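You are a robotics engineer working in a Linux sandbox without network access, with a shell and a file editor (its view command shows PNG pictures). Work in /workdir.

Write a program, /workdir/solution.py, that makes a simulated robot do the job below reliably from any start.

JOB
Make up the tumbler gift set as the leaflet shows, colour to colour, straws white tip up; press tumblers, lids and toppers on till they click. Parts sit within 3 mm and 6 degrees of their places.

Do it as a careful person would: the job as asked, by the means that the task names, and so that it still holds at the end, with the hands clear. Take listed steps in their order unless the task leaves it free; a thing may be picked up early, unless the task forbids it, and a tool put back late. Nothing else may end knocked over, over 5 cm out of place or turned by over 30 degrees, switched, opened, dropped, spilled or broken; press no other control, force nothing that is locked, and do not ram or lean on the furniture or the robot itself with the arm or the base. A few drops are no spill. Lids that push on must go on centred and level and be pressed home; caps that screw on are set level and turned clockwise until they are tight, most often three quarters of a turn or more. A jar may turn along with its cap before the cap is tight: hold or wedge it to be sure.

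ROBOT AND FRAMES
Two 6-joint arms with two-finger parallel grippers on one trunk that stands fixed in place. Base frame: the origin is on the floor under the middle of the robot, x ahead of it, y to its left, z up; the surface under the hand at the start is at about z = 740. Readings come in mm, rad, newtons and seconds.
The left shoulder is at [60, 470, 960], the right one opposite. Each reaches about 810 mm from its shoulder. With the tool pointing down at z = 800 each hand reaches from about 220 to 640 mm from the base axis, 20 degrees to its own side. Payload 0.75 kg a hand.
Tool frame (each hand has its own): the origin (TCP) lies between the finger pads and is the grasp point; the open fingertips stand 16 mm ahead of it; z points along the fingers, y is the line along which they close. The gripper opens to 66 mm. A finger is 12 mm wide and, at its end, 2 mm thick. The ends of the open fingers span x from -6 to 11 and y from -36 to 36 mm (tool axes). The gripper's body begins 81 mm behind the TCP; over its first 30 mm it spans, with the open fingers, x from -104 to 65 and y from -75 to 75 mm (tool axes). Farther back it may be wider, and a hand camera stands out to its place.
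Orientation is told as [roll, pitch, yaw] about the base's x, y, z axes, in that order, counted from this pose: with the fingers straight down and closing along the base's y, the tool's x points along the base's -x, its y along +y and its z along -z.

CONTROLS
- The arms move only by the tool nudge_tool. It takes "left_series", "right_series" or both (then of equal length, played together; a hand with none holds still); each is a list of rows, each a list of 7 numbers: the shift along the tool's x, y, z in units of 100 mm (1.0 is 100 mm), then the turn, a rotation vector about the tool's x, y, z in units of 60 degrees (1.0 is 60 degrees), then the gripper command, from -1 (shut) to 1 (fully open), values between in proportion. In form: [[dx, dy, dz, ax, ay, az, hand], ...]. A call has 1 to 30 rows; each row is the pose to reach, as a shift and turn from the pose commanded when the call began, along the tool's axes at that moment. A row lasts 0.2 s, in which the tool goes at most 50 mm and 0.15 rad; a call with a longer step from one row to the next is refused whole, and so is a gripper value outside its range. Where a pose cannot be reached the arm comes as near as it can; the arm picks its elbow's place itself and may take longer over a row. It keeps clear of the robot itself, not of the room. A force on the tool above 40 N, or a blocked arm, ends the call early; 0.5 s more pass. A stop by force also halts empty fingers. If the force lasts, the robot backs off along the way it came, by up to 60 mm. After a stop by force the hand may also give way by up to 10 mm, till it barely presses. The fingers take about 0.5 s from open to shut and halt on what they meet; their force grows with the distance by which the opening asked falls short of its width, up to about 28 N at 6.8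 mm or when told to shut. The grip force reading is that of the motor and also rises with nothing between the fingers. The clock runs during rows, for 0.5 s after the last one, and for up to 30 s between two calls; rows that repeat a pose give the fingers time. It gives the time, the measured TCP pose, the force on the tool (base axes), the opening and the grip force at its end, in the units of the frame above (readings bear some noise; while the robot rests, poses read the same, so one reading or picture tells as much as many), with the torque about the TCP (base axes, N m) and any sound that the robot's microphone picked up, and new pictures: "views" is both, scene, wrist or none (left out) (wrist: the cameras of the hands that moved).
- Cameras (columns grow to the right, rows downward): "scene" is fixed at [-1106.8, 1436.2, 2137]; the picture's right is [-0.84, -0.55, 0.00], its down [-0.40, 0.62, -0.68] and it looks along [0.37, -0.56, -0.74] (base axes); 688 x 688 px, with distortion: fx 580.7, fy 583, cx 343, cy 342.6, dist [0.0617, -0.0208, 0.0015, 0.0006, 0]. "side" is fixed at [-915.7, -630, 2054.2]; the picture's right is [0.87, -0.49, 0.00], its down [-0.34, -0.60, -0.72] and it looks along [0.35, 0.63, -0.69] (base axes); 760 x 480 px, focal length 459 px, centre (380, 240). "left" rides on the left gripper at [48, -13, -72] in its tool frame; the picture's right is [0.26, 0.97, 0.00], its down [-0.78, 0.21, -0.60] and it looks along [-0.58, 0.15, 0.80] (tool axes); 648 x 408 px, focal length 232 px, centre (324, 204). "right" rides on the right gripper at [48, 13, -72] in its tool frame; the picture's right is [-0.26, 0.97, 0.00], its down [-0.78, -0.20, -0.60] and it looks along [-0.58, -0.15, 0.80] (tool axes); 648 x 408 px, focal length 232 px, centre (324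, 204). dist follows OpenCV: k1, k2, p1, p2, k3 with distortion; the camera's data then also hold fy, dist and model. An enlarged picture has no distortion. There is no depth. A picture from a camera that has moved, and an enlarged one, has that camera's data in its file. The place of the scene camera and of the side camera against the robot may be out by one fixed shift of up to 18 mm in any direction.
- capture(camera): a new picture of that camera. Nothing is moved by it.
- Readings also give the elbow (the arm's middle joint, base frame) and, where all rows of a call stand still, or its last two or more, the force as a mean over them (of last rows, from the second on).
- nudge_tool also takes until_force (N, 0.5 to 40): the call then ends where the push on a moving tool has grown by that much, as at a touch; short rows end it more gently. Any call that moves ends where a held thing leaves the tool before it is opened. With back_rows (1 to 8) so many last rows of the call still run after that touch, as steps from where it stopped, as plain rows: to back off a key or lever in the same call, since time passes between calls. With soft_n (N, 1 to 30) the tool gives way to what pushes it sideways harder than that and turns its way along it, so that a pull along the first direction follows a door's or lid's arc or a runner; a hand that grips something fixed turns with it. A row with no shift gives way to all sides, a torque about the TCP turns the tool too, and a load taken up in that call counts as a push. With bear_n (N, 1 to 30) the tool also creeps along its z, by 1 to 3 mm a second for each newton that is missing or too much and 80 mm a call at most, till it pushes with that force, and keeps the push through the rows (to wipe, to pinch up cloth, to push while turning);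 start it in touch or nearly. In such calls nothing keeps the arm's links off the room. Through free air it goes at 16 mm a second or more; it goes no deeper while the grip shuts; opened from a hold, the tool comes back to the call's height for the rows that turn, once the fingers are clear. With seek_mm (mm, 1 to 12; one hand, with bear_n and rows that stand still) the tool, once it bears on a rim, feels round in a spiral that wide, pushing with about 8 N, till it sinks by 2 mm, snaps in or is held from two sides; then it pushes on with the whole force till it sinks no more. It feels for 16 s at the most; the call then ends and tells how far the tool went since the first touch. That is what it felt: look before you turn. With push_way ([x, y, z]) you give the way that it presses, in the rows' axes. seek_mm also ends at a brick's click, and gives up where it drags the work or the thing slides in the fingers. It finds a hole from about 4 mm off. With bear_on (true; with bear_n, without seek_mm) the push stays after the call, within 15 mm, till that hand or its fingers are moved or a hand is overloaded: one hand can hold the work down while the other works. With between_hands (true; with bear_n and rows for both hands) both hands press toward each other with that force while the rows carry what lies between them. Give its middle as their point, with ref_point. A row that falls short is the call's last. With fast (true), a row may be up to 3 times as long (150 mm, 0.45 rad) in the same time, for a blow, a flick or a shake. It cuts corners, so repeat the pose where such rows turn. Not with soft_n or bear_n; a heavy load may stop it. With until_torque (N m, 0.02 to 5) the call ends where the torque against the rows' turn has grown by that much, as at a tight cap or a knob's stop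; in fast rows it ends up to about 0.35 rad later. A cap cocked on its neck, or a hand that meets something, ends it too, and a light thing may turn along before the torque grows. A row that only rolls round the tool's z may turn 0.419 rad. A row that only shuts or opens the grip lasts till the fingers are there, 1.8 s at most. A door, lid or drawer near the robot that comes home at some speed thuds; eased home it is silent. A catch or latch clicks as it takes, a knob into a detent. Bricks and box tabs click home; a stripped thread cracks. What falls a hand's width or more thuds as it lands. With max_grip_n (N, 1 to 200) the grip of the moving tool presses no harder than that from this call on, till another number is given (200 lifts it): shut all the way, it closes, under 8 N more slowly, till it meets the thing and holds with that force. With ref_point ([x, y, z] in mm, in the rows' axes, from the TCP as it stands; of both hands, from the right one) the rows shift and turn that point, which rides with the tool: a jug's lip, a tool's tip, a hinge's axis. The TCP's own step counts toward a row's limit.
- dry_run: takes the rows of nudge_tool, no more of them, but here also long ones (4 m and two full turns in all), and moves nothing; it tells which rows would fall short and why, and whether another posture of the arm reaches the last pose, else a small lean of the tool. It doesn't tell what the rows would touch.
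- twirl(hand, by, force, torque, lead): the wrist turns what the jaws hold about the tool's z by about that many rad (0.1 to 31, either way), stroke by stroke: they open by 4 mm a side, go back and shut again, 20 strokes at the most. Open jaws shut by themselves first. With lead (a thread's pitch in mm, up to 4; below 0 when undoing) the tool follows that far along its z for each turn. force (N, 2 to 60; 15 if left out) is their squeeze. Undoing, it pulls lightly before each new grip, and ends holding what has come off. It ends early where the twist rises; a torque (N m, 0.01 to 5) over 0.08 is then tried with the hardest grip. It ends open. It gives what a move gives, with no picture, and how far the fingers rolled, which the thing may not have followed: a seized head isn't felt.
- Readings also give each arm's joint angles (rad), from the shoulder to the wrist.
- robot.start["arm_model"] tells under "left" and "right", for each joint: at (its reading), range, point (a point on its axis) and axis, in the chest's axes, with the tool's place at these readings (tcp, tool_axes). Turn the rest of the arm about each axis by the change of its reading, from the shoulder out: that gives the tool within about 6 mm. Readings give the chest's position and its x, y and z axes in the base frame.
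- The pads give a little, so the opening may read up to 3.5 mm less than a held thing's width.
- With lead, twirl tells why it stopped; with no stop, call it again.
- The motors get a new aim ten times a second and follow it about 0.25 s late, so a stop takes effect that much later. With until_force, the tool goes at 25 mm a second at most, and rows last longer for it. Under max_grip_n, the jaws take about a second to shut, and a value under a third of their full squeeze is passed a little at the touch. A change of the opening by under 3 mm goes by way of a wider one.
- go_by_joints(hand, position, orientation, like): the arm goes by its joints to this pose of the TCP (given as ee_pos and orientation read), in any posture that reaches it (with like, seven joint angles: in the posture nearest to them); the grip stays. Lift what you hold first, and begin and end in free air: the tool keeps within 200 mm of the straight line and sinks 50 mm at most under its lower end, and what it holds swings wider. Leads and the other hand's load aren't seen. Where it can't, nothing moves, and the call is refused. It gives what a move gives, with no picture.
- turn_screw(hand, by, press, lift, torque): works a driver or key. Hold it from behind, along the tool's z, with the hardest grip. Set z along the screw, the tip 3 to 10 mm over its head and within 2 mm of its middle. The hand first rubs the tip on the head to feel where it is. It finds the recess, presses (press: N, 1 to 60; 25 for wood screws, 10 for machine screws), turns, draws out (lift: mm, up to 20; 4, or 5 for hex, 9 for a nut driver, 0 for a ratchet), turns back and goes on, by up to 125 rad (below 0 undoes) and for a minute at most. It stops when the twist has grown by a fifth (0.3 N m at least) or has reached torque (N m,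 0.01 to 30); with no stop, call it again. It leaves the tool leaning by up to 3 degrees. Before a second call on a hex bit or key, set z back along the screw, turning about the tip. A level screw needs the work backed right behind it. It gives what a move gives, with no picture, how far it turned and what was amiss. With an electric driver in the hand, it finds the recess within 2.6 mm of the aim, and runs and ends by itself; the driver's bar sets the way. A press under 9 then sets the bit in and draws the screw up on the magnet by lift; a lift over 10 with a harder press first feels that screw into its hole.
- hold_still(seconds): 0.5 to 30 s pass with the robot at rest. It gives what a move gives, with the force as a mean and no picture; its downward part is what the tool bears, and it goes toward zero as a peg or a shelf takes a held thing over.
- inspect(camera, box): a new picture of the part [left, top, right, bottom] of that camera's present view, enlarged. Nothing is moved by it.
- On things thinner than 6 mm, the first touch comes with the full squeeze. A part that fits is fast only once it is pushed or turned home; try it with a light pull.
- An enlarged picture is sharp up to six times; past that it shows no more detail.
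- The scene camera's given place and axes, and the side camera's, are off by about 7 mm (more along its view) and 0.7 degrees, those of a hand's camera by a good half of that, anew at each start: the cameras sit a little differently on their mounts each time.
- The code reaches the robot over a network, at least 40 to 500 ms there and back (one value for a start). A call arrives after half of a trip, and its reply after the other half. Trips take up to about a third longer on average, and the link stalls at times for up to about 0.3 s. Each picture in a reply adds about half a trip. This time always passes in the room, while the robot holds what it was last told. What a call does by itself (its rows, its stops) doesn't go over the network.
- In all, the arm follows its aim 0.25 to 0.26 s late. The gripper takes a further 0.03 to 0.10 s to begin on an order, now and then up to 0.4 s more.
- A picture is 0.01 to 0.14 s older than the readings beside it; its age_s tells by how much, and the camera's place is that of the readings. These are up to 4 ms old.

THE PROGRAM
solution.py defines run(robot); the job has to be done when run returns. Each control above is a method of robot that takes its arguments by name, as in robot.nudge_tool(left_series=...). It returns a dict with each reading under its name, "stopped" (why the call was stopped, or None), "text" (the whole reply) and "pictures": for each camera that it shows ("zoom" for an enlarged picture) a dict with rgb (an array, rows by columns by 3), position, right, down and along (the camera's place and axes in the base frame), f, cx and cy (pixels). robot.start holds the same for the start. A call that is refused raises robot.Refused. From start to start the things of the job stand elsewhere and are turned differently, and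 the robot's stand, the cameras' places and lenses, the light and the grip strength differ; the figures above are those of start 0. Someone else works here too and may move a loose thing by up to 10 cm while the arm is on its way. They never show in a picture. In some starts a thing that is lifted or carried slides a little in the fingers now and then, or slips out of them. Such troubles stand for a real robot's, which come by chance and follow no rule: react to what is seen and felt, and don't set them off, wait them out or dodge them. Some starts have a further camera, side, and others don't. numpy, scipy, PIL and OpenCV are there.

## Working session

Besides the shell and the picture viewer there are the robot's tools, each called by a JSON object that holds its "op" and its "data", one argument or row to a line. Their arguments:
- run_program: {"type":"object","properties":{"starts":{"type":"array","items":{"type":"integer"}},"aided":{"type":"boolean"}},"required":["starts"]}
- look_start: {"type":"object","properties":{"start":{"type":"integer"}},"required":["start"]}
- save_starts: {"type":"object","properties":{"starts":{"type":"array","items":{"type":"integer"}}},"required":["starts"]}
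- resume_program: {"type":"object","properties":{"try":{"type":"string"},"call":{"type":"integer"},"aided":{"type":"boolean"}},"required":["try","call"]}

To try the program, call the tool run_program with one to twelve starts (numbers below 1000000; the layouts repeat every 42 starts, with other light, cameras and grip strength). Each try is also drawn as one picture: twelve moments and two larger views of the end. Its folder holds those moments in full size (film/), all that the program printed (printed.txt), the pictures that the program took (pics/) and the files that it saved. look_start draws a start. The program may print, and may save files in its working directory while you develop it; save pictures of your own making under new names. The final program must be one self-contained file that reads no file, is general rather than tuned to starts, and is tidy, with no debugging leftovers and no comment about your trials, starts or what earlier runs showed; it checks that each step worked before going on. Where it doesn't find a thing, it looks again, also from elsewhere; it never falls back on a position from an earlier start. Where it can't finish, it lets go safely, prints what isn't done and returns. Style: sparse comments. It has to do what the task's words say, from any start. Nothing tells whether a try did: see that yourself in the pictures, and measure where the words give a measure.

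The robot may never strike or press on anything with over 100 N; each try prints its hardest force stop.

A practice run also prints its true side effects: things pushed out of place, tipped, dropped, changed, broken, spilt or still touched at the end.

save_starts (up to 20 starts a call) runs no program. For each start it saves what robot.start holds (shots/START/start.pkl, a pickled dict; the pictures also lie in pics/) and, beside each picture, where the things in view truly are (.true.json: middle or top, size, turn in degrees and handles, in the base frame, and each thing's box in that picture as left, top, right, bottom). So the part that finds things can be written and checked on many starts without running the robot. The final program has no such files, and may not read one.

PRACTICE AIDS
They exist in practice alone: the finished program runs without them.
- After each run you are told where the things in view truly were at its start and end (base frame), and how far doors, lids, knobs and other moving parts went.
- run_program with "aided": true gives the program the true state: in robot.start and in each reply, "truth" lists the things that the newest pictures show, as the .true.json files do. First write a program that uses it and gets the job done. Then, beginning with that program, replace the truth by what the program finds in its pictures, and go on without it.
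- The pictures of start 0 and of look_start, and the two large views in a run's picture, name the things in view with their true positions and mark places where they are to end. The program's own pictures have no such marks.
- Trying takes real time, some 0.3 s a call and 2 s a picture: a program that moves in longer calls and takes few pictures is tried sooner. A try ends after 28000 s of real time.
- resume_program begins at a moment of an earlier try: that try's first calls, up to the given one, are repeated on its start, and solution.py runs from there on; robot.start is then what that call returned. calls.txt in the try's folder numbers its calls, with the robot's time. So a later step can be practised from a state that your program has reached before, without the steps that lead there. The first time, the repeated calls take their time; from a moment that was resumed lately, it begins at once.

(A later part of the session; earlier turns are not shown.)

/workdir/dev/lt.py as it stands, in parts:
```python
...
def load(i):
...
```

{"op": "run_program", "data": {
  "starts": [4,14,15,26,27,12,25,29]
}}

```text
start 4: the program ran to its end; ended at 1179 s after 561 calls; force stops 0; side effects: none; picture: runs/013_start4/film.png
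truly, at the start (base frame, mm): gift stand middle [475.0, 0.0, 755.0], turned -90.0 degrees; pink boot middle [455.0, 411.0, 753.0], turned -6.0 degrees; pink straw middle [447.0, -319.0, 826.0], turned -86.0 degrees; teal boot middle [565.0, 292.0, 757.0], turned -97.0 degrees; teal straw middle [542.0, -313.0, 826.0], turned -86.0 degrees; purple boot middle [483.0, 198.0, 757.0], turned -120.0 degrees; purple straw middle [353.0, -325.0, 826.0], turned -86.0 degrees; pink skinny tumbler middle [372.0, 394.0, 805.0], turned -84.0 degrees; pink straw lid middle [577.0, -22.0, 749.0], turned 3.0 degrees; pink straw topper middle [321.0, -96.0, 752.0], turned -50.0 degrees; teal skinny tumbler middle [386.0, 262.0, 809.0], turned -146.0 degrees; teal straw lid middle [555.0, -197.0, 753.0], turned 55.0 degrees; teal straw topper middle [379.0, -176.0, 756.0], turned -83.0 degrees; purple skinny tumbler middle [353.0, 56.0, 805.0], turned 139.0 degrees; purple straw lid middle [461.0, -475.0, 749.0], turned 47.0 degrees; purple straw topper middle [389.0, -327.0, 756.0], turned -117.0 degrees
truly, at the end (base frame, mm): gift stand middle [475.0, 0.0, 755.0], turned -90.0 degrees; pink boot middle [481.0, 87.0, 775.0], turned 142.0 degrees; pink straw middle [482.0, 87.0, 861.0], turned -136.0 degrees; teal boot middle [481.0, -1.0, 775.0], turned -113.0 degrees; teal straw middle [481.0, 0.0, 861.0], turned -86.0 degrees; purple boot middle [480.0, -87.0, 775.0], turned -39.0 degrees; purple straw middle [481.0, -86.0, 861.0], turned -75.0 degrees; pink skinny tumbler middle [481.0, 87.0, 831.0], turned -115.0 degrees; pink straw lid middle [481.0, 87.0, 897.0], turned 103.0 degrees; pink straw topper middle [482.0, 87.0, 946.0], turned -19.0 degrees; teal skinny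 tumbler middle [481.0, -1.0, 831.0], turned -136.0 degrees; teal straw lid middle [481.0, -1.0, 897.0], turned 95.0 degrees; teal straw topper middle [481.0, -1.0, 946.0], turned -134.0 degrees; purple skinny tumbler middle [480.0, -87.0, 831.0], turned 118.0 degrees; purple straw lid middle [480.0, -87.0, 897.0], turned 157.0 degrees; purple straw topper middle [480.0, -86.0, 946.0], turned -46.0 degrees
not done: []
calls 561 wall 1858 sim 1178.6

start 14: the program ran to its end; ended at 1129 s after 574 calls; force stops 0; side effects: none; picture: runs/013_start14/film.png
truly, at the start (base frame, mm): gift stand middle [475.0, 200.0, 755.0], turned -90.0 degrees; pink boot middle [430.0, 448.0, 757.0], turned -150.0 degrees; pink straw middle [435.0, -126.0, 826.0], turned -90.0 degrees; teal boot middle [582.0, 264.0, 753.0], turned -84.0 degrees; teal straw middle [530.0, -126.0, 826.0], turned -90.0 degrees; purple boot middle [318.0, 274.0, 753.0], turned 172.0 degrees; purple straw middle [340.0, -126.0, 826.0], turned -90.0 degrees; pink skinny tumbler middle [477.0, 588.0, 805.0], turned -139.0 degrees; pink straw lid middle [591.0, 66.0, 749.0], turned -58.0 degrees; pink straw topper middle [574.0, -196.0, 752.0], turned -47.0 degrees; teal skinny tumbler middle [542.0, 441.0, 809.0], turned -44.0 degrees; teal straw lid middle [632.0, -67.0, 749.0], turned -160.0 degrees; teal straw topper middle [382.0, 165.0, 752.0], turned -157.0 degrees; purple skinny tumbler middle [358.0, 595.0, 805.0], turned -24.0 degrees; purple straw lid middle [310.0, 93.0, 749.0], turned -15.0 degrees; purple straw topper middle [433.0, -197.0, 752.0], turned -85.0 degrees
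truly, at the end (base frame, mm): gift stand middle [475.0, 200.0, 755.0], turned -90.0 degrees; pink boot middle [481.0, 286.0, 775.0], turned 152.0 degrees; pink straw middle [481.0, 285.0, 861.0], turned -29.0 degrees; teal boot middle [481.0, 199.0, 775.0], turned -133.0 degrees; teal straw middle [482.0, 199.0, 861.0], turned 8.0 degrees; purple boot middle [481.0, 114.0, 775.0], turned 167.0 degrees; purple straw middle [480.0, 115.0, 861.0], turned -70.0 degrees; pink skinny tumbler middle [481.0, 286.0, 831.0], turned -179.0 degrees; pink straw lid middle [481.0, 286.0, 897.0], turned -5.0 degrees; pink straw topper middle [481.0, 286.0, 946.0], turned 23.0 degrees; teal skinny tumbler middle [481.0, 199.0, 831.0], turned -74.0 degrees; teal straw lid middle [481.0, 199.0, 897.0], turned -105.0 degrees; teal straw topper middle [481.0, 199.0, 946.0], turned -87.0 degrees; purple skinny tumbler middle [481.0, 114.0, 831.0], turned -85.0 degrees; purple straw lid middle [481.0, 114.0, 897.0], turned 5.0 degrees; purple straw topper middle [481.0, 115.0, 946.0], turned -45.0 degrees
the purple straw does not go in
not done: []
calls 574 wall 1849 sim 1128.9

start 15: the program ran to its end; ended at 1273 s after 578 calls; force stops 0; side effects: none; picture: runs/013_start15/film.png
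truly, at the start (base frame, mm): gift stand middle [484.0, 116.0, 755.0], turned -90.0 degrees; pink boot middle [447.0, 353.0, 757.0], turned 22.0 degrees; pink straw middle [435.0, -226.0, 826.0], turned -90.0 degrees; teal boot middle [349.0, 100.0, 753.0], turned 0.0 degrees; teal straw middle [530.0, -226.0, 826.0], turned -90.0 degrees; purple boot middle [340.0, 314.0, 757.0], turned -90.0 degrees; purple straw middle [340.0, -226.0, 826.0], turned -90.0 degrees; pink skinny tumbler middle [336.0, 496.0, 805.0], turned 141.0 degrees; pink straw lid middle [327.0, -314.0, 749.0], turned 3.0 degrees; pink straw topper middle [480.0, -317.0, 752.0], turned 161.0 degrees; teal skinny tumbler middle [347.0, 395.0, 809.0], turned 52.0 degrees; teal straw lid middle [310.0, 1.0, 749.0], turned -89.0 degrees; teal straw topper middle [412.0, -329.0, 752.0], turned -49.0 degrees; purple skinny tumbler middle [312.0, 221.0, 805.0], turned 108.0 degrees; purple straw lid middle [700.0, -248.0, 749.0], turned -106.0 degrees; purple straw topper middle [590.0, 28.0, 752.0], turned 42.0 degrees
truly, at the end (base frame, mm): gift stand middle [484.0, 116.0, 755.0], turned -90.0 degrees; pink boot middle [490.0, 201.0, 775.0], turned -22.0 degrees; pink straw middle [490.0, 202.0, 861.0], turned 151.0 degrees; teal boot middle [491.0, 115.0, 775.0], turned 11.0 degrees; teal straw middle [491.0, 115.0, 861.0], turned 12.0 degrees; purple boot middle [491.0, 29.0, 775.0], turned -68.0 degrees; purple straw middle [491.0, 30.0, 861.0], turned -20.0 degrees; pink skinny tumbler middle [490.0, 201.0, 831.0], turned 111.0 degrees; pink straw lid middle [490.0, 201.0, 897.0], turned 44.0 degrees; pink straw topper middle [490.0, 202.0, 946.0], turned -109.0 degrees; teal skinny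 tumbler middle [491.0, 115.0, 831.0], turned 22.0 degrees; teal straw lid middle [491.0, 115.0, 897.0], turned -61.0 degrees; teal straw topper middle [491.0, 115.0, 946.0], turned 11.0 degrees; purple skinny tumbler middle [491.0, 29.0, 831.0], turned 118.0 degrees; purple straw lid middle [491.0, 29.0, 897.0], turned -77.0 degrees; purple straw topper middle [491.0, 30.0, 946.0], turned 23.0 degrees
not done: []
calls 578 wall 2027 sim 1272.5

start 26: the program ran to its end; ended at 1846 s after 810 calls; force stops 0; side effects: none; picture: runs/013_start26/film.png
truly, at the start (base frame, mm): gift stand middle [484.0, 16.0, 755.0], turned -92.0 degrees; pink boot middle [444.0, 399.0, 753.0], turned 125.0 degrees; pink straw middle [435.0, -326.0, 826.0], turned -90.0 degrees; teal boot middle [549.0, 389.0, 753.0], turned 114.0 degrees; teal straw middle [530.0, -326.0, 826.0], turned -90.0 degrees; purple boot middle [421.0, 200.0, 757.0], turned -15.0 degrees; purple straw middle [340.0, -326.0, 826.0], turned -90.0 degrees; pink skinny tumbler middle [306.0, 90.0, 805.0], turned 150.0 degrees; pink straw lid middle [497.0, -378.0, 751.0], turned -108.0 degrees; pink straw topper middle [377.0, -110.0, 752.0], turned 50.0 degrees; teal skinny tumbler middle [521.0, 236.0, 809.0], turned -164.0 degrees; teal straw lid middle [317.0, -14.0, 749.0], turned -120.0 degrees; teal straw topper middle [641.0, -352.0, 752.0], turned -14.0 degrees; purple skinny tumbler middle [709.0, 306.0, 805.0], turned 152.0 degrees; purple straw lid middle [479.0, -486.0, 749.0], turned -155.0 degrees; purple straw topper middle [576.0, -8.0, 752.0], turned 95.0 degrees
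truly, at the end (base frame, mm): gift stand middle [484.0, 16.0, 755.0], turned -92.0 degrees; pink boot middle [493.0, 102.0, 775.0], turned 106.0 degrees; pink straw middle [494.0, 102.0, 861.0], turned 180.0 degrees; teal boot middle [490.0, 15.0, 775.0], turned 26.0 degrees; teal straw middle [491.0, 15.0, 861.0], turned -89.0 degrees; purple boot middle [489.0, -70.0, 775.0], turned -76.0 degrees; purple straw middle [489.0, -69.0, 861.0], turned -96.0 degrees; pink skinny tumbler middle [493.0, 102.0, 831.0], turned 169.0 degrees; pink straw lid middle [493.0, 102.0, 897.0], turned -27.0 degrees; pink straw topper middle [493.0, 102.0, 946.0], turned -34.0 degrees; teal skinny tumbler middle [490.0, 15.0, 831.0], turned 178.0 degrees; teal straw lid middle [490.0, 15.0, 897.0], turned -99.0 degrees; teal straw topper middle [1030.0, -25.0, 751.0], turned -31.0 degrees; purple skinny tumbler middle [489.0, -70.0, 831.0], turned -173.0 degrees; purple straw lid middle [489.0, -70.0, 897.0], turned -35.0 degrees; purple straw topper middle [489.0, -69.0, 946.0], turned 165.0 degrees
the left arm was stopped: stopped in row 8 (left hand): the held thing left the tool; the commanded pose is now the measured one
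the teal lid is not where it was
the right arm was stopped: stopped in row 15 (right hand): the held thing left the tool; the commanded pose is now the measured one
the teal topper was not found
the teal topper was not found
the teal topper was not found
the teal topper is not where it was
the teal topper is out of reach
the teal topper is out of reach
the pink topper is not where it was
not done: ['teal topper']
calls 810 wall 2670 sim 1845.5

start 27: the program ran to its end; ended at 1043 s after 516 calls; force stops 0; side effects: none; picture: runs/013_start27/film.png
truly, at the start (base frame, mm): gift stand middle [475.0, 0.0, 755.0], turned -90.0 degrees; pink boot middle [326.0, 201.0, 757.0], turned 168.0 degrees; pink straw middle [435.0, -326.0, 826.0], turned -90.0 degrees; teal boot middle [512.0, 207.0, 757.0], turned -90.0 degrees; teal straw middle [530.0, -326.0, 826.0], turned -90.0 degrees; purple boot middle [320.0, 57.0, 753.0], turned -80.0 degrees; purple straw middle [340.0, -326.0, 826.0], turned -90.0 degrees; pink skinny tumbler middle [579.0, 44.0, 805.0], turned -170.0 degrees; pink straw lid middle [339.0, -204.0, 753.0], turned -173.0 degrees; pink straw topper middle [580.0, -108.0, 752.0], turned 123.0 degrees; teal skinny tumbler middle [362.0, 375.0, 805.0], turned -4.0 degrees; teal straw lid middle [461.0, -405.0, 749.0], turned -173.0 degrees; teal straw topper middle [325.0, -108.0, 752.0], turned -162.0 degrees; purple skinny tumbler middle [475.0, 398.0, 805.0], turned -113.0 degrees; purple straw lid middle [338.0, -432.0, 749.0], turned -165.0 degrees; purple straw topper middle [575.0, -17.0, 752.0], turned 103.0 degrees
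truly, at the end (base frame, mm): gift stand middle [475.0, 0.0, 755.0], turned -90.0 degrees; pink boot middle [482.0, 86.0, 775.0], turned -151.0 degrees; pink straw middle [483.0, 86.0, 861.0], turned 170.0 degrees; teal boot middle [481.0, 1.0, 775.0], turned -92.0 degrees; teal straw middle [481.0, 1.0, 861.0], turned -90.0 degrees; purple boot middle [480.0, -86.0, 775.0], turned -100.0 degrees; purple straw middle [479.0, -87.0, 861.0], turned -98.0 degrees; pink skinny tumbler middle [482.0, 86.0, 831.0], turned -168.0 degrees; pink straw lid middle [482.0, 86.0, 897.0], turned -84.0 degrees; pink straw topper middle [482.0, 86.0, 946.0], turned 82.0 degrees; teal skinny tumbler middle [481.0, 1.0, 831.0], turned -68.0 degrees; teal straw lid middle [481.0, 1.0, 897.0], turned 177.0 degrees; teal straw topper middle [481.0, 1.0, 946.0], turned -142.0 degrees; purple skinny tumbler middle [480.0, -86.0, 831.0], turned 173.0 degrees; purple straw lid middle [480.0, -86.0, 897.0], turned -65.0 degrees; purple straw topper middle [479.0, -86.0, 946.0], turned -148.0 degrees
the pink tumbler has shifted in the fingers
not done: []
calls 516 wall 1712 sim 1042.6

start 12: the program ran to its end; ended at 1243 s after 483 calls; force stops 0; side effects: none; picture: runs/013_start12/film.png
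truly, at the start (base frame, mm): gift stand middle [514.0, 144.0, 755.0], turned -110.0 degrees; pink boot middle [441.0, 414.0, 757.0], turned -10.0 degrees; pink straw middle [435.0, -176.0, 826.0], turned -90.0 degrees; teal boot middle [678.0, 426.0, 753.0], turned 45.0 degrees; teal straw middle [530.0, -176.0, 826.0], turned -90.0 degrees; purple boot middle [305.0, 237.0, 753.0], turned 1.0 degrees; purple straw middle [340.0, -176.0, 826.0], turned -90.0 degrees; pink skinny tumbler middle [530.0, 456.0, 809.0], turned -90.0 degrees; pink straw lid middle [306.0, -291.0, 749.0], turned 6.0 degrees; pink straw topper middle [346.0, 132.0, 752.0], turned 39.0 degrees; teal skinny tumbler middle [399.0, 552.0, 805.0], turned 0.0 degrees; teal straw lid middle [327.0, -74.0, 753.0], turned 88.0 degrees; teal straw topper middle [390.0, -139.0, 756.0], turned -149.0 degrees; purple skinny tumbler middle [506.0, 551.0, 805.0], turned -112.0 degrees; purple straw lid middle [431.0, -278.0, 749.0], turned 98.0 degrees; purple straw topper middle [301.0, 57.0, 752.0], turned 151.0 degrees
truly, at the end (base frame, mm): gift stand middle [514.0, 144.0, 755.0], turned -110.0 degrees; pink boot middle [549.0, 222.0, 775.0], turned -18.0 degrees; pink straw middle [549.0, 221.0, 861.0], turned -149.0 degrees; teal boot middle [519.0, 143.0, 775.0], turned 17.0 degrees; teal straw middle [256.0, -195.0, 744.0], turned -151.0 degrees; purple boot middle [490.0, 61.0, 775.0], turned 49.0 degrees; purple straw middle [489.0, 61.0, 861.0], turned -83.0 degrees; pink skinny tumbler middle [549.0, 222.0, 831.0], turned -116.0 degrees; pink straw lid middle [549.0, 222.0, 897.0], turned 46.0 degrees; pink straw topper middle [549.0, 222.0, 946.0], turned 59.0 degrees; teal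 skinny tumbler middle [519.0, 143.0, 831.0], turned -49.0 degrees; teal straw lid middle [519.0, 143.0, 897.0], turned 96.0 degrees; teal straw topper middle [389.0, -138.0, 756.0], turned -149.0 degrees; purple skinny tumbler middle [490.0, 61.0, 831.0], turned -172.0 degrees; purple straw lid middle [490.0, 61.0, 897.0], turned 65.0 degrees; purple straw topper middle [490.0, 61.0, 946.0], turned -159.0 degrees
the teal straw is not where it was
the teal straw is not where it was
the teal straw is not where it was
the teal straw is not where it was
the teal straw is not where it was
the teal straw is not where it was
the teal straw is not where it was
not done: ['teal straw', 'teal topper']
calls 483 wall 2000 sim 1243.2

start 25: the program ran to its end; ended at 998 s after 523 calls; force stops 0; side effects: none; picture: runs/013_start25/film.png
truly, at the start (base frame, mm): gift stand middle [508.0, 14.0, 755.0], turned 0.0 degrees; pink boot middle [493.0, 148.0, 753.0], turned 81.0 degrees; pink straw middle [485.0, -276.0, 826.0], turned -90.0 degrees; teal boot middle [364.0, 160.0, 753.0], turned 82.0 degrees; teal straw middle [580.0, -276.0, 826.0], turned -90.0 degrees; purple boot middle [762.0, 379.0, 753.0], turned 132.0 degrees; purple straw middle [390.0, -276.0, 826.0], turned -90.0 degrees; pink skinny tumbler middle [545.0, 341.0, 809.0], turned -145.0 degrees; pink straw lid middle [589.0, -201.0, 753.0], turned -141.0 degrees; pink straw topper middle [334.0, -6.0, 752.0], turned 11.0 degrees; teal skinny tumbler middle [447.0, 360.0, 809.0], turned 167.0 degrees; teal straw lid middle [525.0, -408.0, 749.0], turned 172.0 degrees; teal straw topper middle [445.0, -74.0, 752.0], turned -154.0 degrees; purple skinny tumbler middle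 [502.0, 446.0, 805.0], turned -176.0 degrees; purple straw lid middle [498.0, -222.0, 753.0], turned -69.0 degrees; purple straw topper middle [610.0, -280.0, 756.0], turned -2.0 degrees
truly, at the end (base frame, mm): gift stand middle [508.0, 14.0, 755.0], turned 0.0 degrees; pink boot middle [422.0, 20.0, 775.0], turned 73.0 degrees; pink straw middle [423.0, 20.0, 861.0], turned -30.0 degrees; teal boot middle [509.0, 19.0, 775.0], turned 38.0 degrees; teal straw middle [509.0, 19.0, 861.0], turned 0.0 degrees; purple boot middle [594.0, 19.0, 775.0], turned 133.0 degrees; purple straw middle [593.0, 19.0, 861.0], turned 40.0 degrees; pink skinny tumbler middle [422.0, 20.0, 831.0], turned 176.0 degrees; pink straw lid middle [422.0, 20.0, 897.0], turned -54.0 degrees; pink straw topper middle [421.0, 21.0, 946.0], turned 1.0 degrees; teal skinny tumbler middle [509.0, 19.0, 831.0], turned 139.0 degrees; teal straw lid middle [509.0, 19.0, 897.0], turned -89.0 degrees; teal straw topper middle [508.0, 17.0, 946.0], turned 147.0 degrees; purple skinny tumbler middle [594.0, 19.0, 831.0], turned -167.0 degrees; purple straw lid middle [594.0, 19.0, 897.0], turned 11.0 degrees; purple straw topper middle [594.0, 19.0, 946.0], turned 58.0 degrees
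not done: []
calls 523 wall 1660 sim 998.3

start 29: the program ran to its end; ended at 1239 s after 535 calls; force stops 0; side effects: none; picture: runs/013_start29/film.png
truly, at the start (base frame, mm): gift stand middle [566.0, -5.0, 755.0], turned 90.0 degrees; pink boot middle [378.0, 186.0, 757.0], turned -124.0 degrees; pink straw middle [435.0, -326.0, 826.0], turned -90.0 degrees; teal boot middle [534.0, 194.0, 757.0], turned -93.0 degrees; teal straw middle [530.0, -326.0, 826.0], turned -90.0 degrees; purple boot middle [333.0, 90.0, 753.0], turned -93.0 degrees; purple straw middle [340.0, -326.0, 826.0], turned -90.0 degrees; pink skinny tumbler middle [428.0, 408.0, 805.0], turned -14.0 degrees; pink straw lid middle [521.0, -192.0, 753.0], turned 40.0 degrees; pink straw topper middle [656.0, -323.0, 752.0], turned 177.0 degrees; teal skinny tumbler middle [510.0, 391.0, 805.0], turned 74.0 degrees; teal straw lid middle [288.0, -71.0, 749.0], turned 13.0 degrees; teal straw topper middle [309.0, -224.0, 756.0], turned 152.0 degrees; purple skinny tumbler middle [338.0, 282.0, 809.0], turned 78.0 degrees; purple straw lid middle [418.0, -201.0, 753.0], turned 51.0 degrees; purple straw topper middle [346.0, -459.0, 752.0], turned 106.0 degrees
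truly, at the end (base frame, mm): gift stand middle [566.0, -5.0, 755.0], turned 90.0 degrees; pink boot middle [560.0, -90.0, 775.0], turned 144.0 degrees; pink straw middle [560.0, -91.0, 861.0], turned -41.0 degrees; teal boot middle [561.0, -6.0, 775.0], turned -140.0 degrees; teal straw middle [562.0, -6.0, 861.0], turned -151.0 degrees; purple boot middle [561.0, 81.0, 775.0], turned -44.0 degrees; purple straw middle [562.0, 80.0, 861.0], turned -171.0 degrees; pink skinny tumbler middle [560.0, -90.0, 831.0], turned -87.0 degrees; pink straw lid middle [560.0, -90.0, 897.0], turned 50.0 degrees; pink straw topper middle [560.0, -91.0, 946.0], turned -144.0 degrees; teal skinny tumbler middle [561.0, -6.0, 831.0], turned -42.0 degrees; teal straw lid middle [561.0, -6.0, 897.0], turned 83.0 degrees; teal straw topper middle [561.0, -6.0, 946.0], turned 52.0 degrees; purple skinny tumbler middle [561.0, 81.0, 831.0], turned 48.0 degrees; purple straw lid middle [561.0, 81.0, 897.0], turned 52.0 degrees; purple straw topper middle [561.0, 80.0, 946.0], turned 156.0 degrees
not done: []
calls 535 wall 1932 sim 1238.9
```

```bash
cd /workdir; python3 dev/sm.py 013_12 013_26 013_14 | cut -c1-200
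```

```text
== 013_start12
 44 pu boot l c2.4 t10 o0.7 A
 69 te boot l c4.7 t30 o0.8 A
 96 pi boot l c1.8 t10 o0.7 A
121 pu tumb l c0.2 t20 o1.3 A SNAP p12
149 te tumb l c0.0 t10 o1.2 A SNAP p9
177 pi tumb l c0.0 t10 o1.2 A SNAP p9
204 pu lid r c4.9 t40 o1.0 A SNAP
231 te lid l c0.0 t10 o0.7 A SNAP
263 pi lid r c2.8 t0 VIA
281 pi lid l c0.2 t20 o0.8 A SNAP p13
309 pu stra l c1.8 t40 o5.6 A
335 te stra r c4.7 t-70 VIA !lstr
      [349] teal straw: the teal straw is not where it was !lstr
      [355] teal straw: the teal straw is not where it was !lstr
      [361] teal straw: the teal straw is not where it was !lstr
      [367] teal straw: the teal straw is not where it was !lstr
      [373] teal straw: the teal straw is not where it was !lstr
      [379] teal straw: the teal straw is not where it was !lstr
      [385] teal straw: the teal straw is not where it was
390 pi stra l c5.0 t60 o5.8 o1.0 A
419 pu topp l c0.8 t20 o1.2 A SNAP !rstr
445 pi topp l c0.1 t10 o1.1 A SNAP p13
== 013_start26
 61 te boot l c6.0 t31 o0.7 A
 88 pu boot l c3.8 t30 o0.7 A
117 pi boot l c2.0 t10 o0.7 A
147 te tumb l c0.3 t20 o1.3 A SNAP p10
175 pu tumb l c4.7 t40
      [184] purple tumbler: the left arm was stopped: stopped in row 8 (left hand): the held thing left the tool; t
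      [186] dropped purple tumbler [712.1 303.8 771.9]
      [201] located purple tumbler [709.1 303.4 803.2] [  0.1   0.1 100. ] None
201 pu tumb l c4.6 t40 o1.4 A A SNAP p11
239 pi tumb l c0.0 t10 o1.2 A SNAP p8
268 te lid l c0.5 t20 o0.7 A SNAP p9
295 pu lid r c4.3 t30 o0.8 A SNAP p10
323 pi lid r c4.9 t10 VIA
340 pi lid l c0.0 t10 o0.7 A SNAP p12
369 te stra r c2.5 t40 o5.9 !llid
      [387] teal straw: the teal lid is not where it was o5.3 A
414 pu stra r c0.9 t30 o5.2 A
440 pi stra r c7.0 t60 o6.7 o1.1 A
470 te topp r c1.6 t30 THUD
      [481] teal topper: the right arm was stopped: stopped in row 15 (right hand): the held thing left the tool; t
      [483] dropped teal topper [ 636.8 -290.8  944.5]
      [533] teal topper: the teal topper was not found
      [583] teal topper: the teal topper was not found
      [633] teal topper: the teal topper was not found
      [647] located teal topper [ 693.  -139.6  801.8] [ 54.2   6.7 -83.8] None
647 te topp r c6.2 t170 VIA !rtop
      [649] teal topper: the teal topper is not where it was
      [711] located teal topper [498.7  27.8 899.8] [-88.5  46.5  -2.6] None
      [711] teal topper: the teal topper is out of reach
      [713] teal topper: the teal topper is out of reach
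715 pu topp r c1.2 t20 o1.2 A SNAP
741 pi topp l c0.8 t30 !ltop
      [746] pink topper: the pink topper is not where it was
      [770] located pink topper [337.7 -30.9 752.6] [-48.3  84.8  22.1] None
770 pi topp r c4.7 t50 o1.8 A SNAP
== 013_start14
 60 pu boot l c1.8 t0 o0.5 A
 85 te boot l c2.6 t20 o0.7 A
113 pi boot l c1.8 t11 o0.8 A
140 pu tumb l c0.0 t10 o1.3 A SNAP p11
170 te tumb l c0.0 t10 o1.2 A SNAP p12
198 pi tumb l c0.0 t10 o1.2 A SNAP p12
225 pu lid l c0.3 t10 o0.7 A SNAP
251 te lid r c13.1 t40 VIA
268 te lid l c0.2 t0 o0.7 !ltum A SNAP
297 pi lid l c0.0 t10 o0.7 A SNAP
324 pu stra l c0.4 t30 o5.3 A A o3.5 A
      [362] purple straw: the purple straw does not go in o5.0 A
381 te stra l c5.8 t60 o5.2 o1.5 A
413 pi stra l c2.4 t40 o6.2 o1.3 A
445 pu topp r c2.2 t10 VIA
461 pu topp l c0.0 t10 o1.2 A SNAP
489 te topp l c2.1 t-10 o1.4 A SNAP
516 pi topp r c2.2 t9 VIA
532 pi topp l c0.0 t10 o1.0 A SNAP
```

```bash
cd /workdir; cat dev/nt.sh; grep -n "teal straw" runs/013_start12/notes.txt | cut -c1-200 | head -60
```

```text
#!/bin/bash
# nt.sh RUN from to
d=$(ls -d /workdir/runs/${1/_/_start}); awk -v a=$2 -v b=$3 '{n=substr($1,2)+0} n>=a&&n<=b' $d/notes.txt | grep -v "${4:-travel}" | sed -e 's/  */ /g' -e "s/'F', //" -e 's/TRUE//' -e 's/; the commanded pose.*//' | cut -c1-200
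31:[44]   found teal straw 0.86 [ 537. -174.  742.]
378:[335] teal straw: right cost 4.7 tilt -70 yaw -110 h 113 axis z 1.00 skew 0 None [300.   0. 930.]
381:[338]   look r f695 teal straw 109 0.95 0
382:[340]   look r f600 teal straw 113 0.97 0
384:[342]   look r f362 teal straw 128 0.87 2
387:[345]   look r f232 teal straw 60 0.55 1
390:[347]   look r f232 teal straw 68 0.88 0
401:[349]   look l f481 teal straw 47 0.45 4 !!
402:[349] MISHAP teal straw: the teal straw is not where it was
406:[353]   look r f232 teal straw 70 0.94 0
417:[355]   look l f477 teal straw 47 0.36 5 !!
418:[355] MISHAP teal straw: the teal straw is not where it was
422:[359]   look r f232 teal straw 66 0.97 0
433:[361]   look l f475 teal straw 46 0.39 4 !!
434:[361] MISHAP teal straw: the teal straw is not where it was
438:[365]   look r f232 teal straw 68 0.94 0
449:[367]   look l f475 teal straw 47 0.43 4 !!
450:[367] MISHAP teal straw: the teal straw is not where it was
454:[371]   look r f232 teal straw 65 1.00 0
465:[373]   look l f472 teal straw 42 0.40 4 !!
466:[373] MISHAP teal straw: the teal straw is not where it was
470:[377]   look r f232 teal straw 71 0.94 0
481:[379]   look l f477 teal straw 52 0.37 4 !!
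482:[379] MISHAP teal straw: the teal straw is not where it was
486:[383]   look r f232 teal straw 71 0.92 0
497:[385]   look l f475 teal straw 53 0.43 6 !!
498:[385] MISHAP teal straw: the teal straw is not where it was
```

```bash
cd /workdir; export OMP_NUM_THREADS=1 OPENBLAS_NUM_THREADS=1; dev/nt.sh 013_12 333 357 xxx; python3 dev/rep.py 013_12 342 345 347 349 355 385
```

```text
[334] look l f422 purple lid 57 0.91 2 | purple straw 54 1.00 0
[335] look r f1112 purple lid 81 0.95 0 | purple straw 56 0.64 1
[335] left est off [ 1.7 -1.7 0.2] lean [-0.7 0.4] ([-1.0, 1.0, -1.7], 0.1) 24.3 
[335] home? purple straw aside 0.8 high 0.2 lean 0.8 False [ 0.8 -1.1 82.6]
[335] teal straw: right cost 4.7 tilt -70 yaw -110 h 113 axis z 1.00 skew 0 None [300. 0. 930.]
[335] travel left lift 0 pull 0 spare 4 ends [23.8 60. ]
[336] travel right lift 30 pull 0 spare 0 ends [60. 33.]
[338] look r f695 teal straw 109 0.95 0
[340] look r f600 teal straw 113 0.97 0
[340] servo [-0.3 -1.6 0.5]
[342] look r f362 teal straw 128 0.87 2
[342] servo [-0.4 -0.4 -1.1]
[343] gap 6.4 ([2.5, 0.5, 0.3], 33.2)
[345] look r f232 teal straw 60 0.55 1
[345] held cost 3.8 tilt -71 h 112 None [300. 0. 930.] (np.float64(152.21410161513776), array([ 0.7, -0. , -0.7]))
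[345] travel right lift 60 pull 0 spare 0 ends [18.6 60. ]
[347] look r f232 teal straw 68 0.88 0
[347] travel left lift 30 pull 0 spare 8 ends [60. 38.8]
[349] retry Fit(seen=47, share=np.float64(0.44680851063829785), surprise=np.float64(3.810817266175782))
[349] refit [-101.7 0.1 50.6] [ 0.9 -0. -0.3] 49 0.45 3
[349] refit [-106.2 0.1 52.9] [ 0.9 -0. -0.3] 51 0.45 3
[349] refit [-110.6 0.1 55.3] [ 0.9 -0. -0.3] 59 0.41 4
[349] refit [-115. 0.1 57.6] [ 0.9 -0. -0.3] 49 0.45 3
[349] refit [-119.4 0.1 60. ] [ 0.9 -0. -0.3] 46 0.46 4
[349] refit [-123.8 0.1 62.3] [ 0.9 -0. -0.3] 43 0.49 4
[349] refit [-128.2 0.1 64.7] [ 0.9 -0. -0.3] 41 0.51 4
[349] refit [-132.6 0.1 67. ] [ 0.9 -0. -0.3] 45 0.51 4
[349] look l f481 teal straw 47 0.45 4 !!
[349] MISHAP teal straw: the teal straw is not where it was
[350] held cost 7.7 tilt -70 h 112 None [300. 0. 930.] (np.float64(152.21410161513776), array([ 0.7, -0. , -0.8]))
[350] travel left lift 30 pull 0 spare 10 ends [33.7 60. ]
[351] travel right lift 0 pull 0 spare 36 ends [60. 60.]
[353] look r f232 teal straw 70 0.94 0
[353] travel left lift 30 pull 0 spare 8 ends [60. 38.9]
[355] retry Fit(seen=47, share=np.float64(0.3617021276595745), surprise=np.float64(5.371867652298874))
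[355] refit [-100.9 0.2 52.3] [ 0.9 -0. -0.4] 55 0.36 4
[355] refit [-105.4 0.2 54.6] [ 0.9 -0. -0.4] 54 0.39 4
[355] refit [-109.8 0.2 56.9] [ 0.9 -0. -0.4] 60 0.40 5
[355] refit [-114.2 0.2 59.3] [ 0.9 -0. -0.4] 52 0.40 4
[355] refit [-118.6 0.2 61.6] [ 0.9 -0. -0.4] 50 0.40 4
[355] refit [-123.1 0.2 63.9] [ 0.9 -0. -0.4] 52 0.38 4
[355] refit [-127.5 0.2 66.3] [ 0.9 -0. -0.4] 46 0.48 5
[355] refit [-131.9 0.2 68.6] [ 0.9 -0. -0.4] 48 0.48 5
[355] look l f477 teal straw 47 0.36 5 !!
[355] MISHAP teal straw: the teal straw is not where it was
[356] held cost 11.7 tilt -69 h 112 None [300. 0. 930.] (np.float64(152.21410161513776), array([ 0.6, 0. , -0.8]))
[356] travel left lift 30 pull 0 spare 11 ends [33.9 60. ]
[357] travel right lift 0 pull 0 spare 36 ends [60. 60.]
342 [('teal straw', Fit(seen=128, share=np.float64(0.8671875), surprise=np.float64(2.4200280299763217)))]
345 [('teal straw', Fit(seen=60, share=np.float64(0.55), surprise=np.float64(0.561570524380568)))]
347 [('teal straw', Fit(seen=68, share=np.float64(0.8823529411764706), surprise=np.float64(0.0976143667871817)))]
349 [('teal straw', Fit(seen=47, share=np.float64(0.44680851063829785), surprise=np.float64(3.810817266175782)))]
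355 [('teal straw', Fit(seen=47, share=np.float64(0.3617021276595745), surprise=np.float64(5.371867652298874)))]
385 [('teal straw', Fit(seen=53, share=np.float64(0.4339622641509434), surprise=np.float64(6.130842551843997)))]
```

View /workdir/pics/m.png

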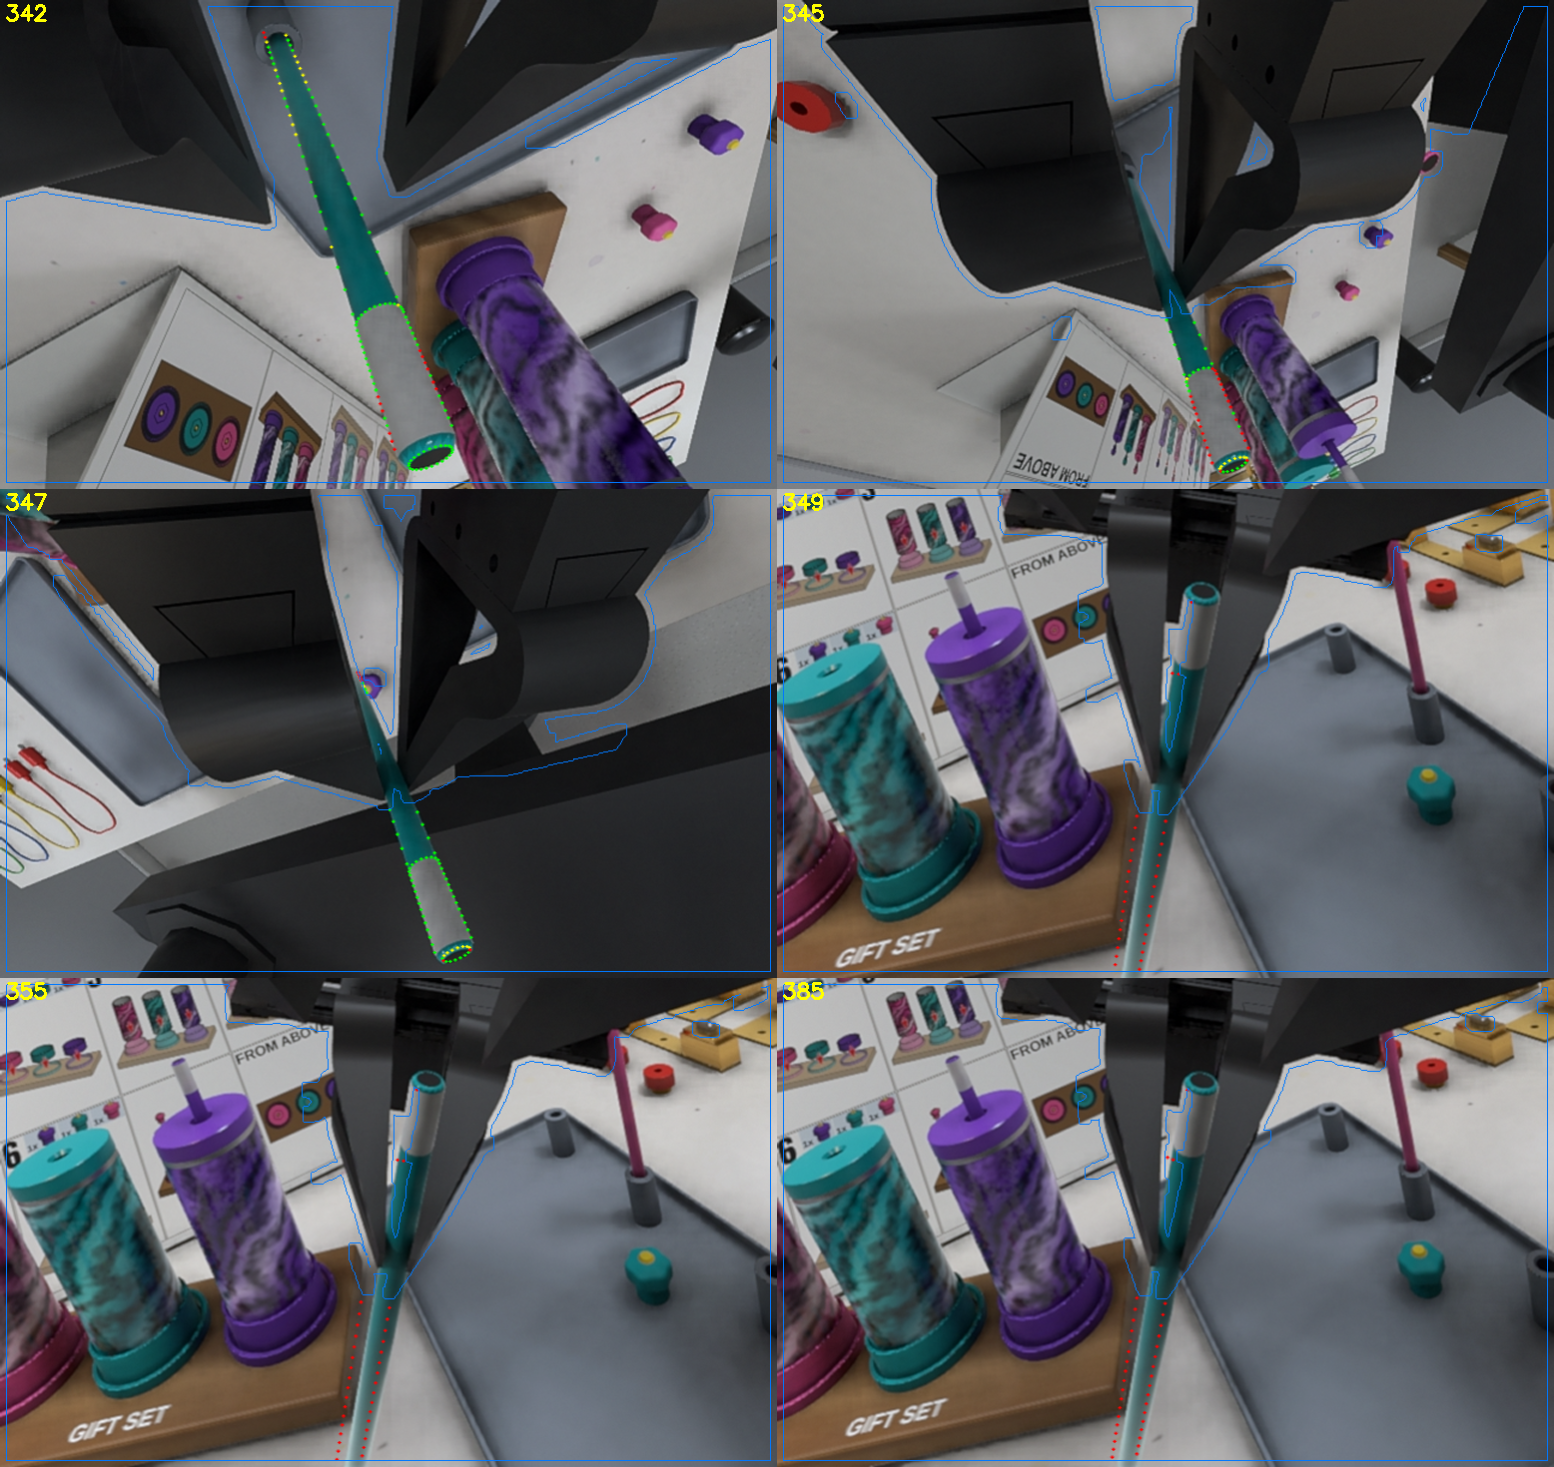

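```bash
cd /workdir; export OMP_NUM_THREADS=1 OPENBLAS_NUM_THREADS=1; dev/nt.sh 013_26 470 500 xxx | head -40; ls runs/013_start26 runs/013_start26/film; python3 - <<'EOF'
import pickle,numpy as np
D=pickle.load(open('/workdir/runs/013_start26/log.pkl','rb'))
for n in list(range(181,186))+list(range(477,484)):
    name,k,o=D['log'][n-1]
    s=k.get('right_series') or k.get('left_series')
    print(n,name,s and len(s),o.get('time_s'),o.get('left_ee_pos'),o.get('right_ee_pos'),o.get('left_finger_gap'),o.get('right_finger_gap'),o['stopped'],[l for l in o['text'].split('\n') if 'heard' in l])
    if s and o['stopped']: print(np.round(np.array(s)[:,:3]*100).tolist())
EOF
```

```text
[470] look l f844 pink lid 79 0.99 0 | pink straw 55 0.96 0
[470] left est off [ 0.7 -0.1 0.2] lean [-0. 0.1] ([5.4, 9.7, 0.5], 0.0) 23.7 
[470] home? pink straw aside 0.6 high 0.2 lean 0.1 False [ 0.6 -0. 82.7]
[470] teal topper: right cost 1.6 tilt 30 yaw 40 h 17 axis z 1.00 skew 0 None None
[470] travel left lift 0 pull 0 spare 36 ends [60. 60.]
[471] travel right lift 180 pull 0 spare 7 ends [26.7 33. ]
[473] look r f440 teal topper 93 0.88 0
[475] look r f406 teal topper 87 0.97 1
[475] servo [-1.5 0.3 -2.5]
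[477] look r f372 teal topper 89 0.99 0
[477] servo [ 0.3 -0.1 1.9]
[478] gap 21.8 ([5.5, 0.4, -0.4], 32.9)
[480] look r f232 teal topper 41 0.93 1
[480] held cost 1.1 tilt 30 h 19 None None None
[480] travel right lift 180 pull 0 spare -0 ends [23. 26.1]
[481] TEXT stopped in row 15 (right hand): the held thing left the tool
[481] MISHAP teal topper: the right arm was stopped: stopped in row 15 (right hand): the held thing left the tool
[483] dropped teal topper [ 636.8 -290.8 944.5]
[485] travel right lift 30 pull 0 spare 2 ends [-9.9 60. ]
[487] travel right lift 0 pull 0 spare 36 ends [60. 60.]
[489] travel right lift 0 pull 0 spare 36 ends [60. 60.]
[491] sightings -0.15 [674.3 585.7 802.7] [-0. -1. 0.]
[491] travel right lift 0 pull 0 spare 36 ends [60. 60.]
[492] travel left lift 0 pull 0 spare 36 ends [60. 60.]
[494] travel left lift 0 pull 0 spare 31 ends [60. 60.]
[496] travel left lift 0 pull 0 spare 36 ends [60. 60.]
[498] travel left lift 0 pull 0 spare 36 ends [60. 60.]
[500] travel left lift 0 pull 0 spare 36 ends [60. 60.]
runs/013_start26:
calls.txt
film
film.png
log.pkl
notes.txt
pics
printed.txt
solution.py

runs/013_start26/film:
00_0s.png
01_56s.png
02_130s.png
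03_213s.png
04_294s.png
05_457s.png
06_634s.png
07_913s.png
08_1070s.png
09_1321s.png
10_1542s.png
11_1846s.png
181 nudge_tool 10 406.8 [706.7, 310.9, 861.6] [334.0, -498.8, 1052.9] 65.9 66.0 None []
182 inspect None None None None None None None []
183 nudge_tool 5 409.4 [705.7, 310.7, 862.1] [333.9, -498.8, 1052.8] 52.7 66.0 None []
184 nudge_tool 8 412.3 [707.3, 310.7, 895.1] [333.9, -498.7, 1052.8] 0.2 66.0 stopped in row 8 (left hand): the held thing left the tool; the commanded pose is now the measured one []
[[-13.0, 1.0, -12.0], [-17.0, 1.0, -16.0], [-21.0, 1.0, -21.0], [-25.0, 0.0, -26.0], [-29.0, -0.0, -30.0], [-30.0, -0.0, -32.0], [-30.0, -0.0, -32.0], [-20.0, -1.0, -23.0]]
185 nudge_tool 3 413.7 [707.3, 310.7, 895.1] [333.9, -498.7, 1052.8] 0.2 66.0 None []
477 inspect None None None None None None None []
478 nudge_tool 5 1062.7 [330.2, 499.8, 1052.0] [640.0, -356.3, 773.8] 65.5 21.8 None []
479 nudge_tool 8 1065.1 [330.2, 499.8, 1052.0] [640.2, -356.7, 802.2] 65.5 21.8 None []
480 capture None None None None None None None []
481 nudge_tool 29 1069.8 [330.1, 499.8, 1052.0] [635.3, -288.8, 978.9] 65.5 0.0 stopped in row 15 (right hand): the held thing left the tool; the commanded pose is now the measured one ['heard: thud']
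[[-16.0, -2.0, -16.0], [-29.0, -2.0, -32.0], [-44.0, -1.0, -53.0], [-58.0, -1.0, -74.0], [-71.0, 0.0, -97.0], [-82.0, 1.0, -120.0], [-92.0, 3.0, -143.0], [-97.0, 3.0, -158.0], [-99.0, 4.0, -163.0], [-97.0, 14.0, -145.0], [-106.0, 31.0, -140.0], [-117.0, 52.0, -134.0], [-128.0, 74.0, -129.0], [-137.0, 97.0, -124.0], [-146.0, 120.0, -120.0], [-154.0, 144.0, -116.0], [-161.0, 168.0, -113.0], [-167.0, 193.0, -110.0], [-173.0, 218.0, -109.0], [-177.0, 244.0, -107.0], [-181.0, 269.0, -107.0], [-183.0, 295.0, -106.0], [-185.0, 321.0, -107.0], [-185.0, 347.0, -108.0], [-185.0, 374.0, -110.0], [-184.0, 390.0, -112.0], [-184.0, 395.0, -112.0], [-184.0, 395.0, -112.0], [-187.0, 392.0, -119.0]]
482 nudge_tool 3 1071.3 [330.1, 499.8, 1052.0] [635.7, -291.5, 978.8] 65.5 0.0 None []
483 go_by_joints None 1072.3 [329.1, 499.4, 1053.8] [635.6, -291.5, 978.8] 65.5 0.0 None []
```

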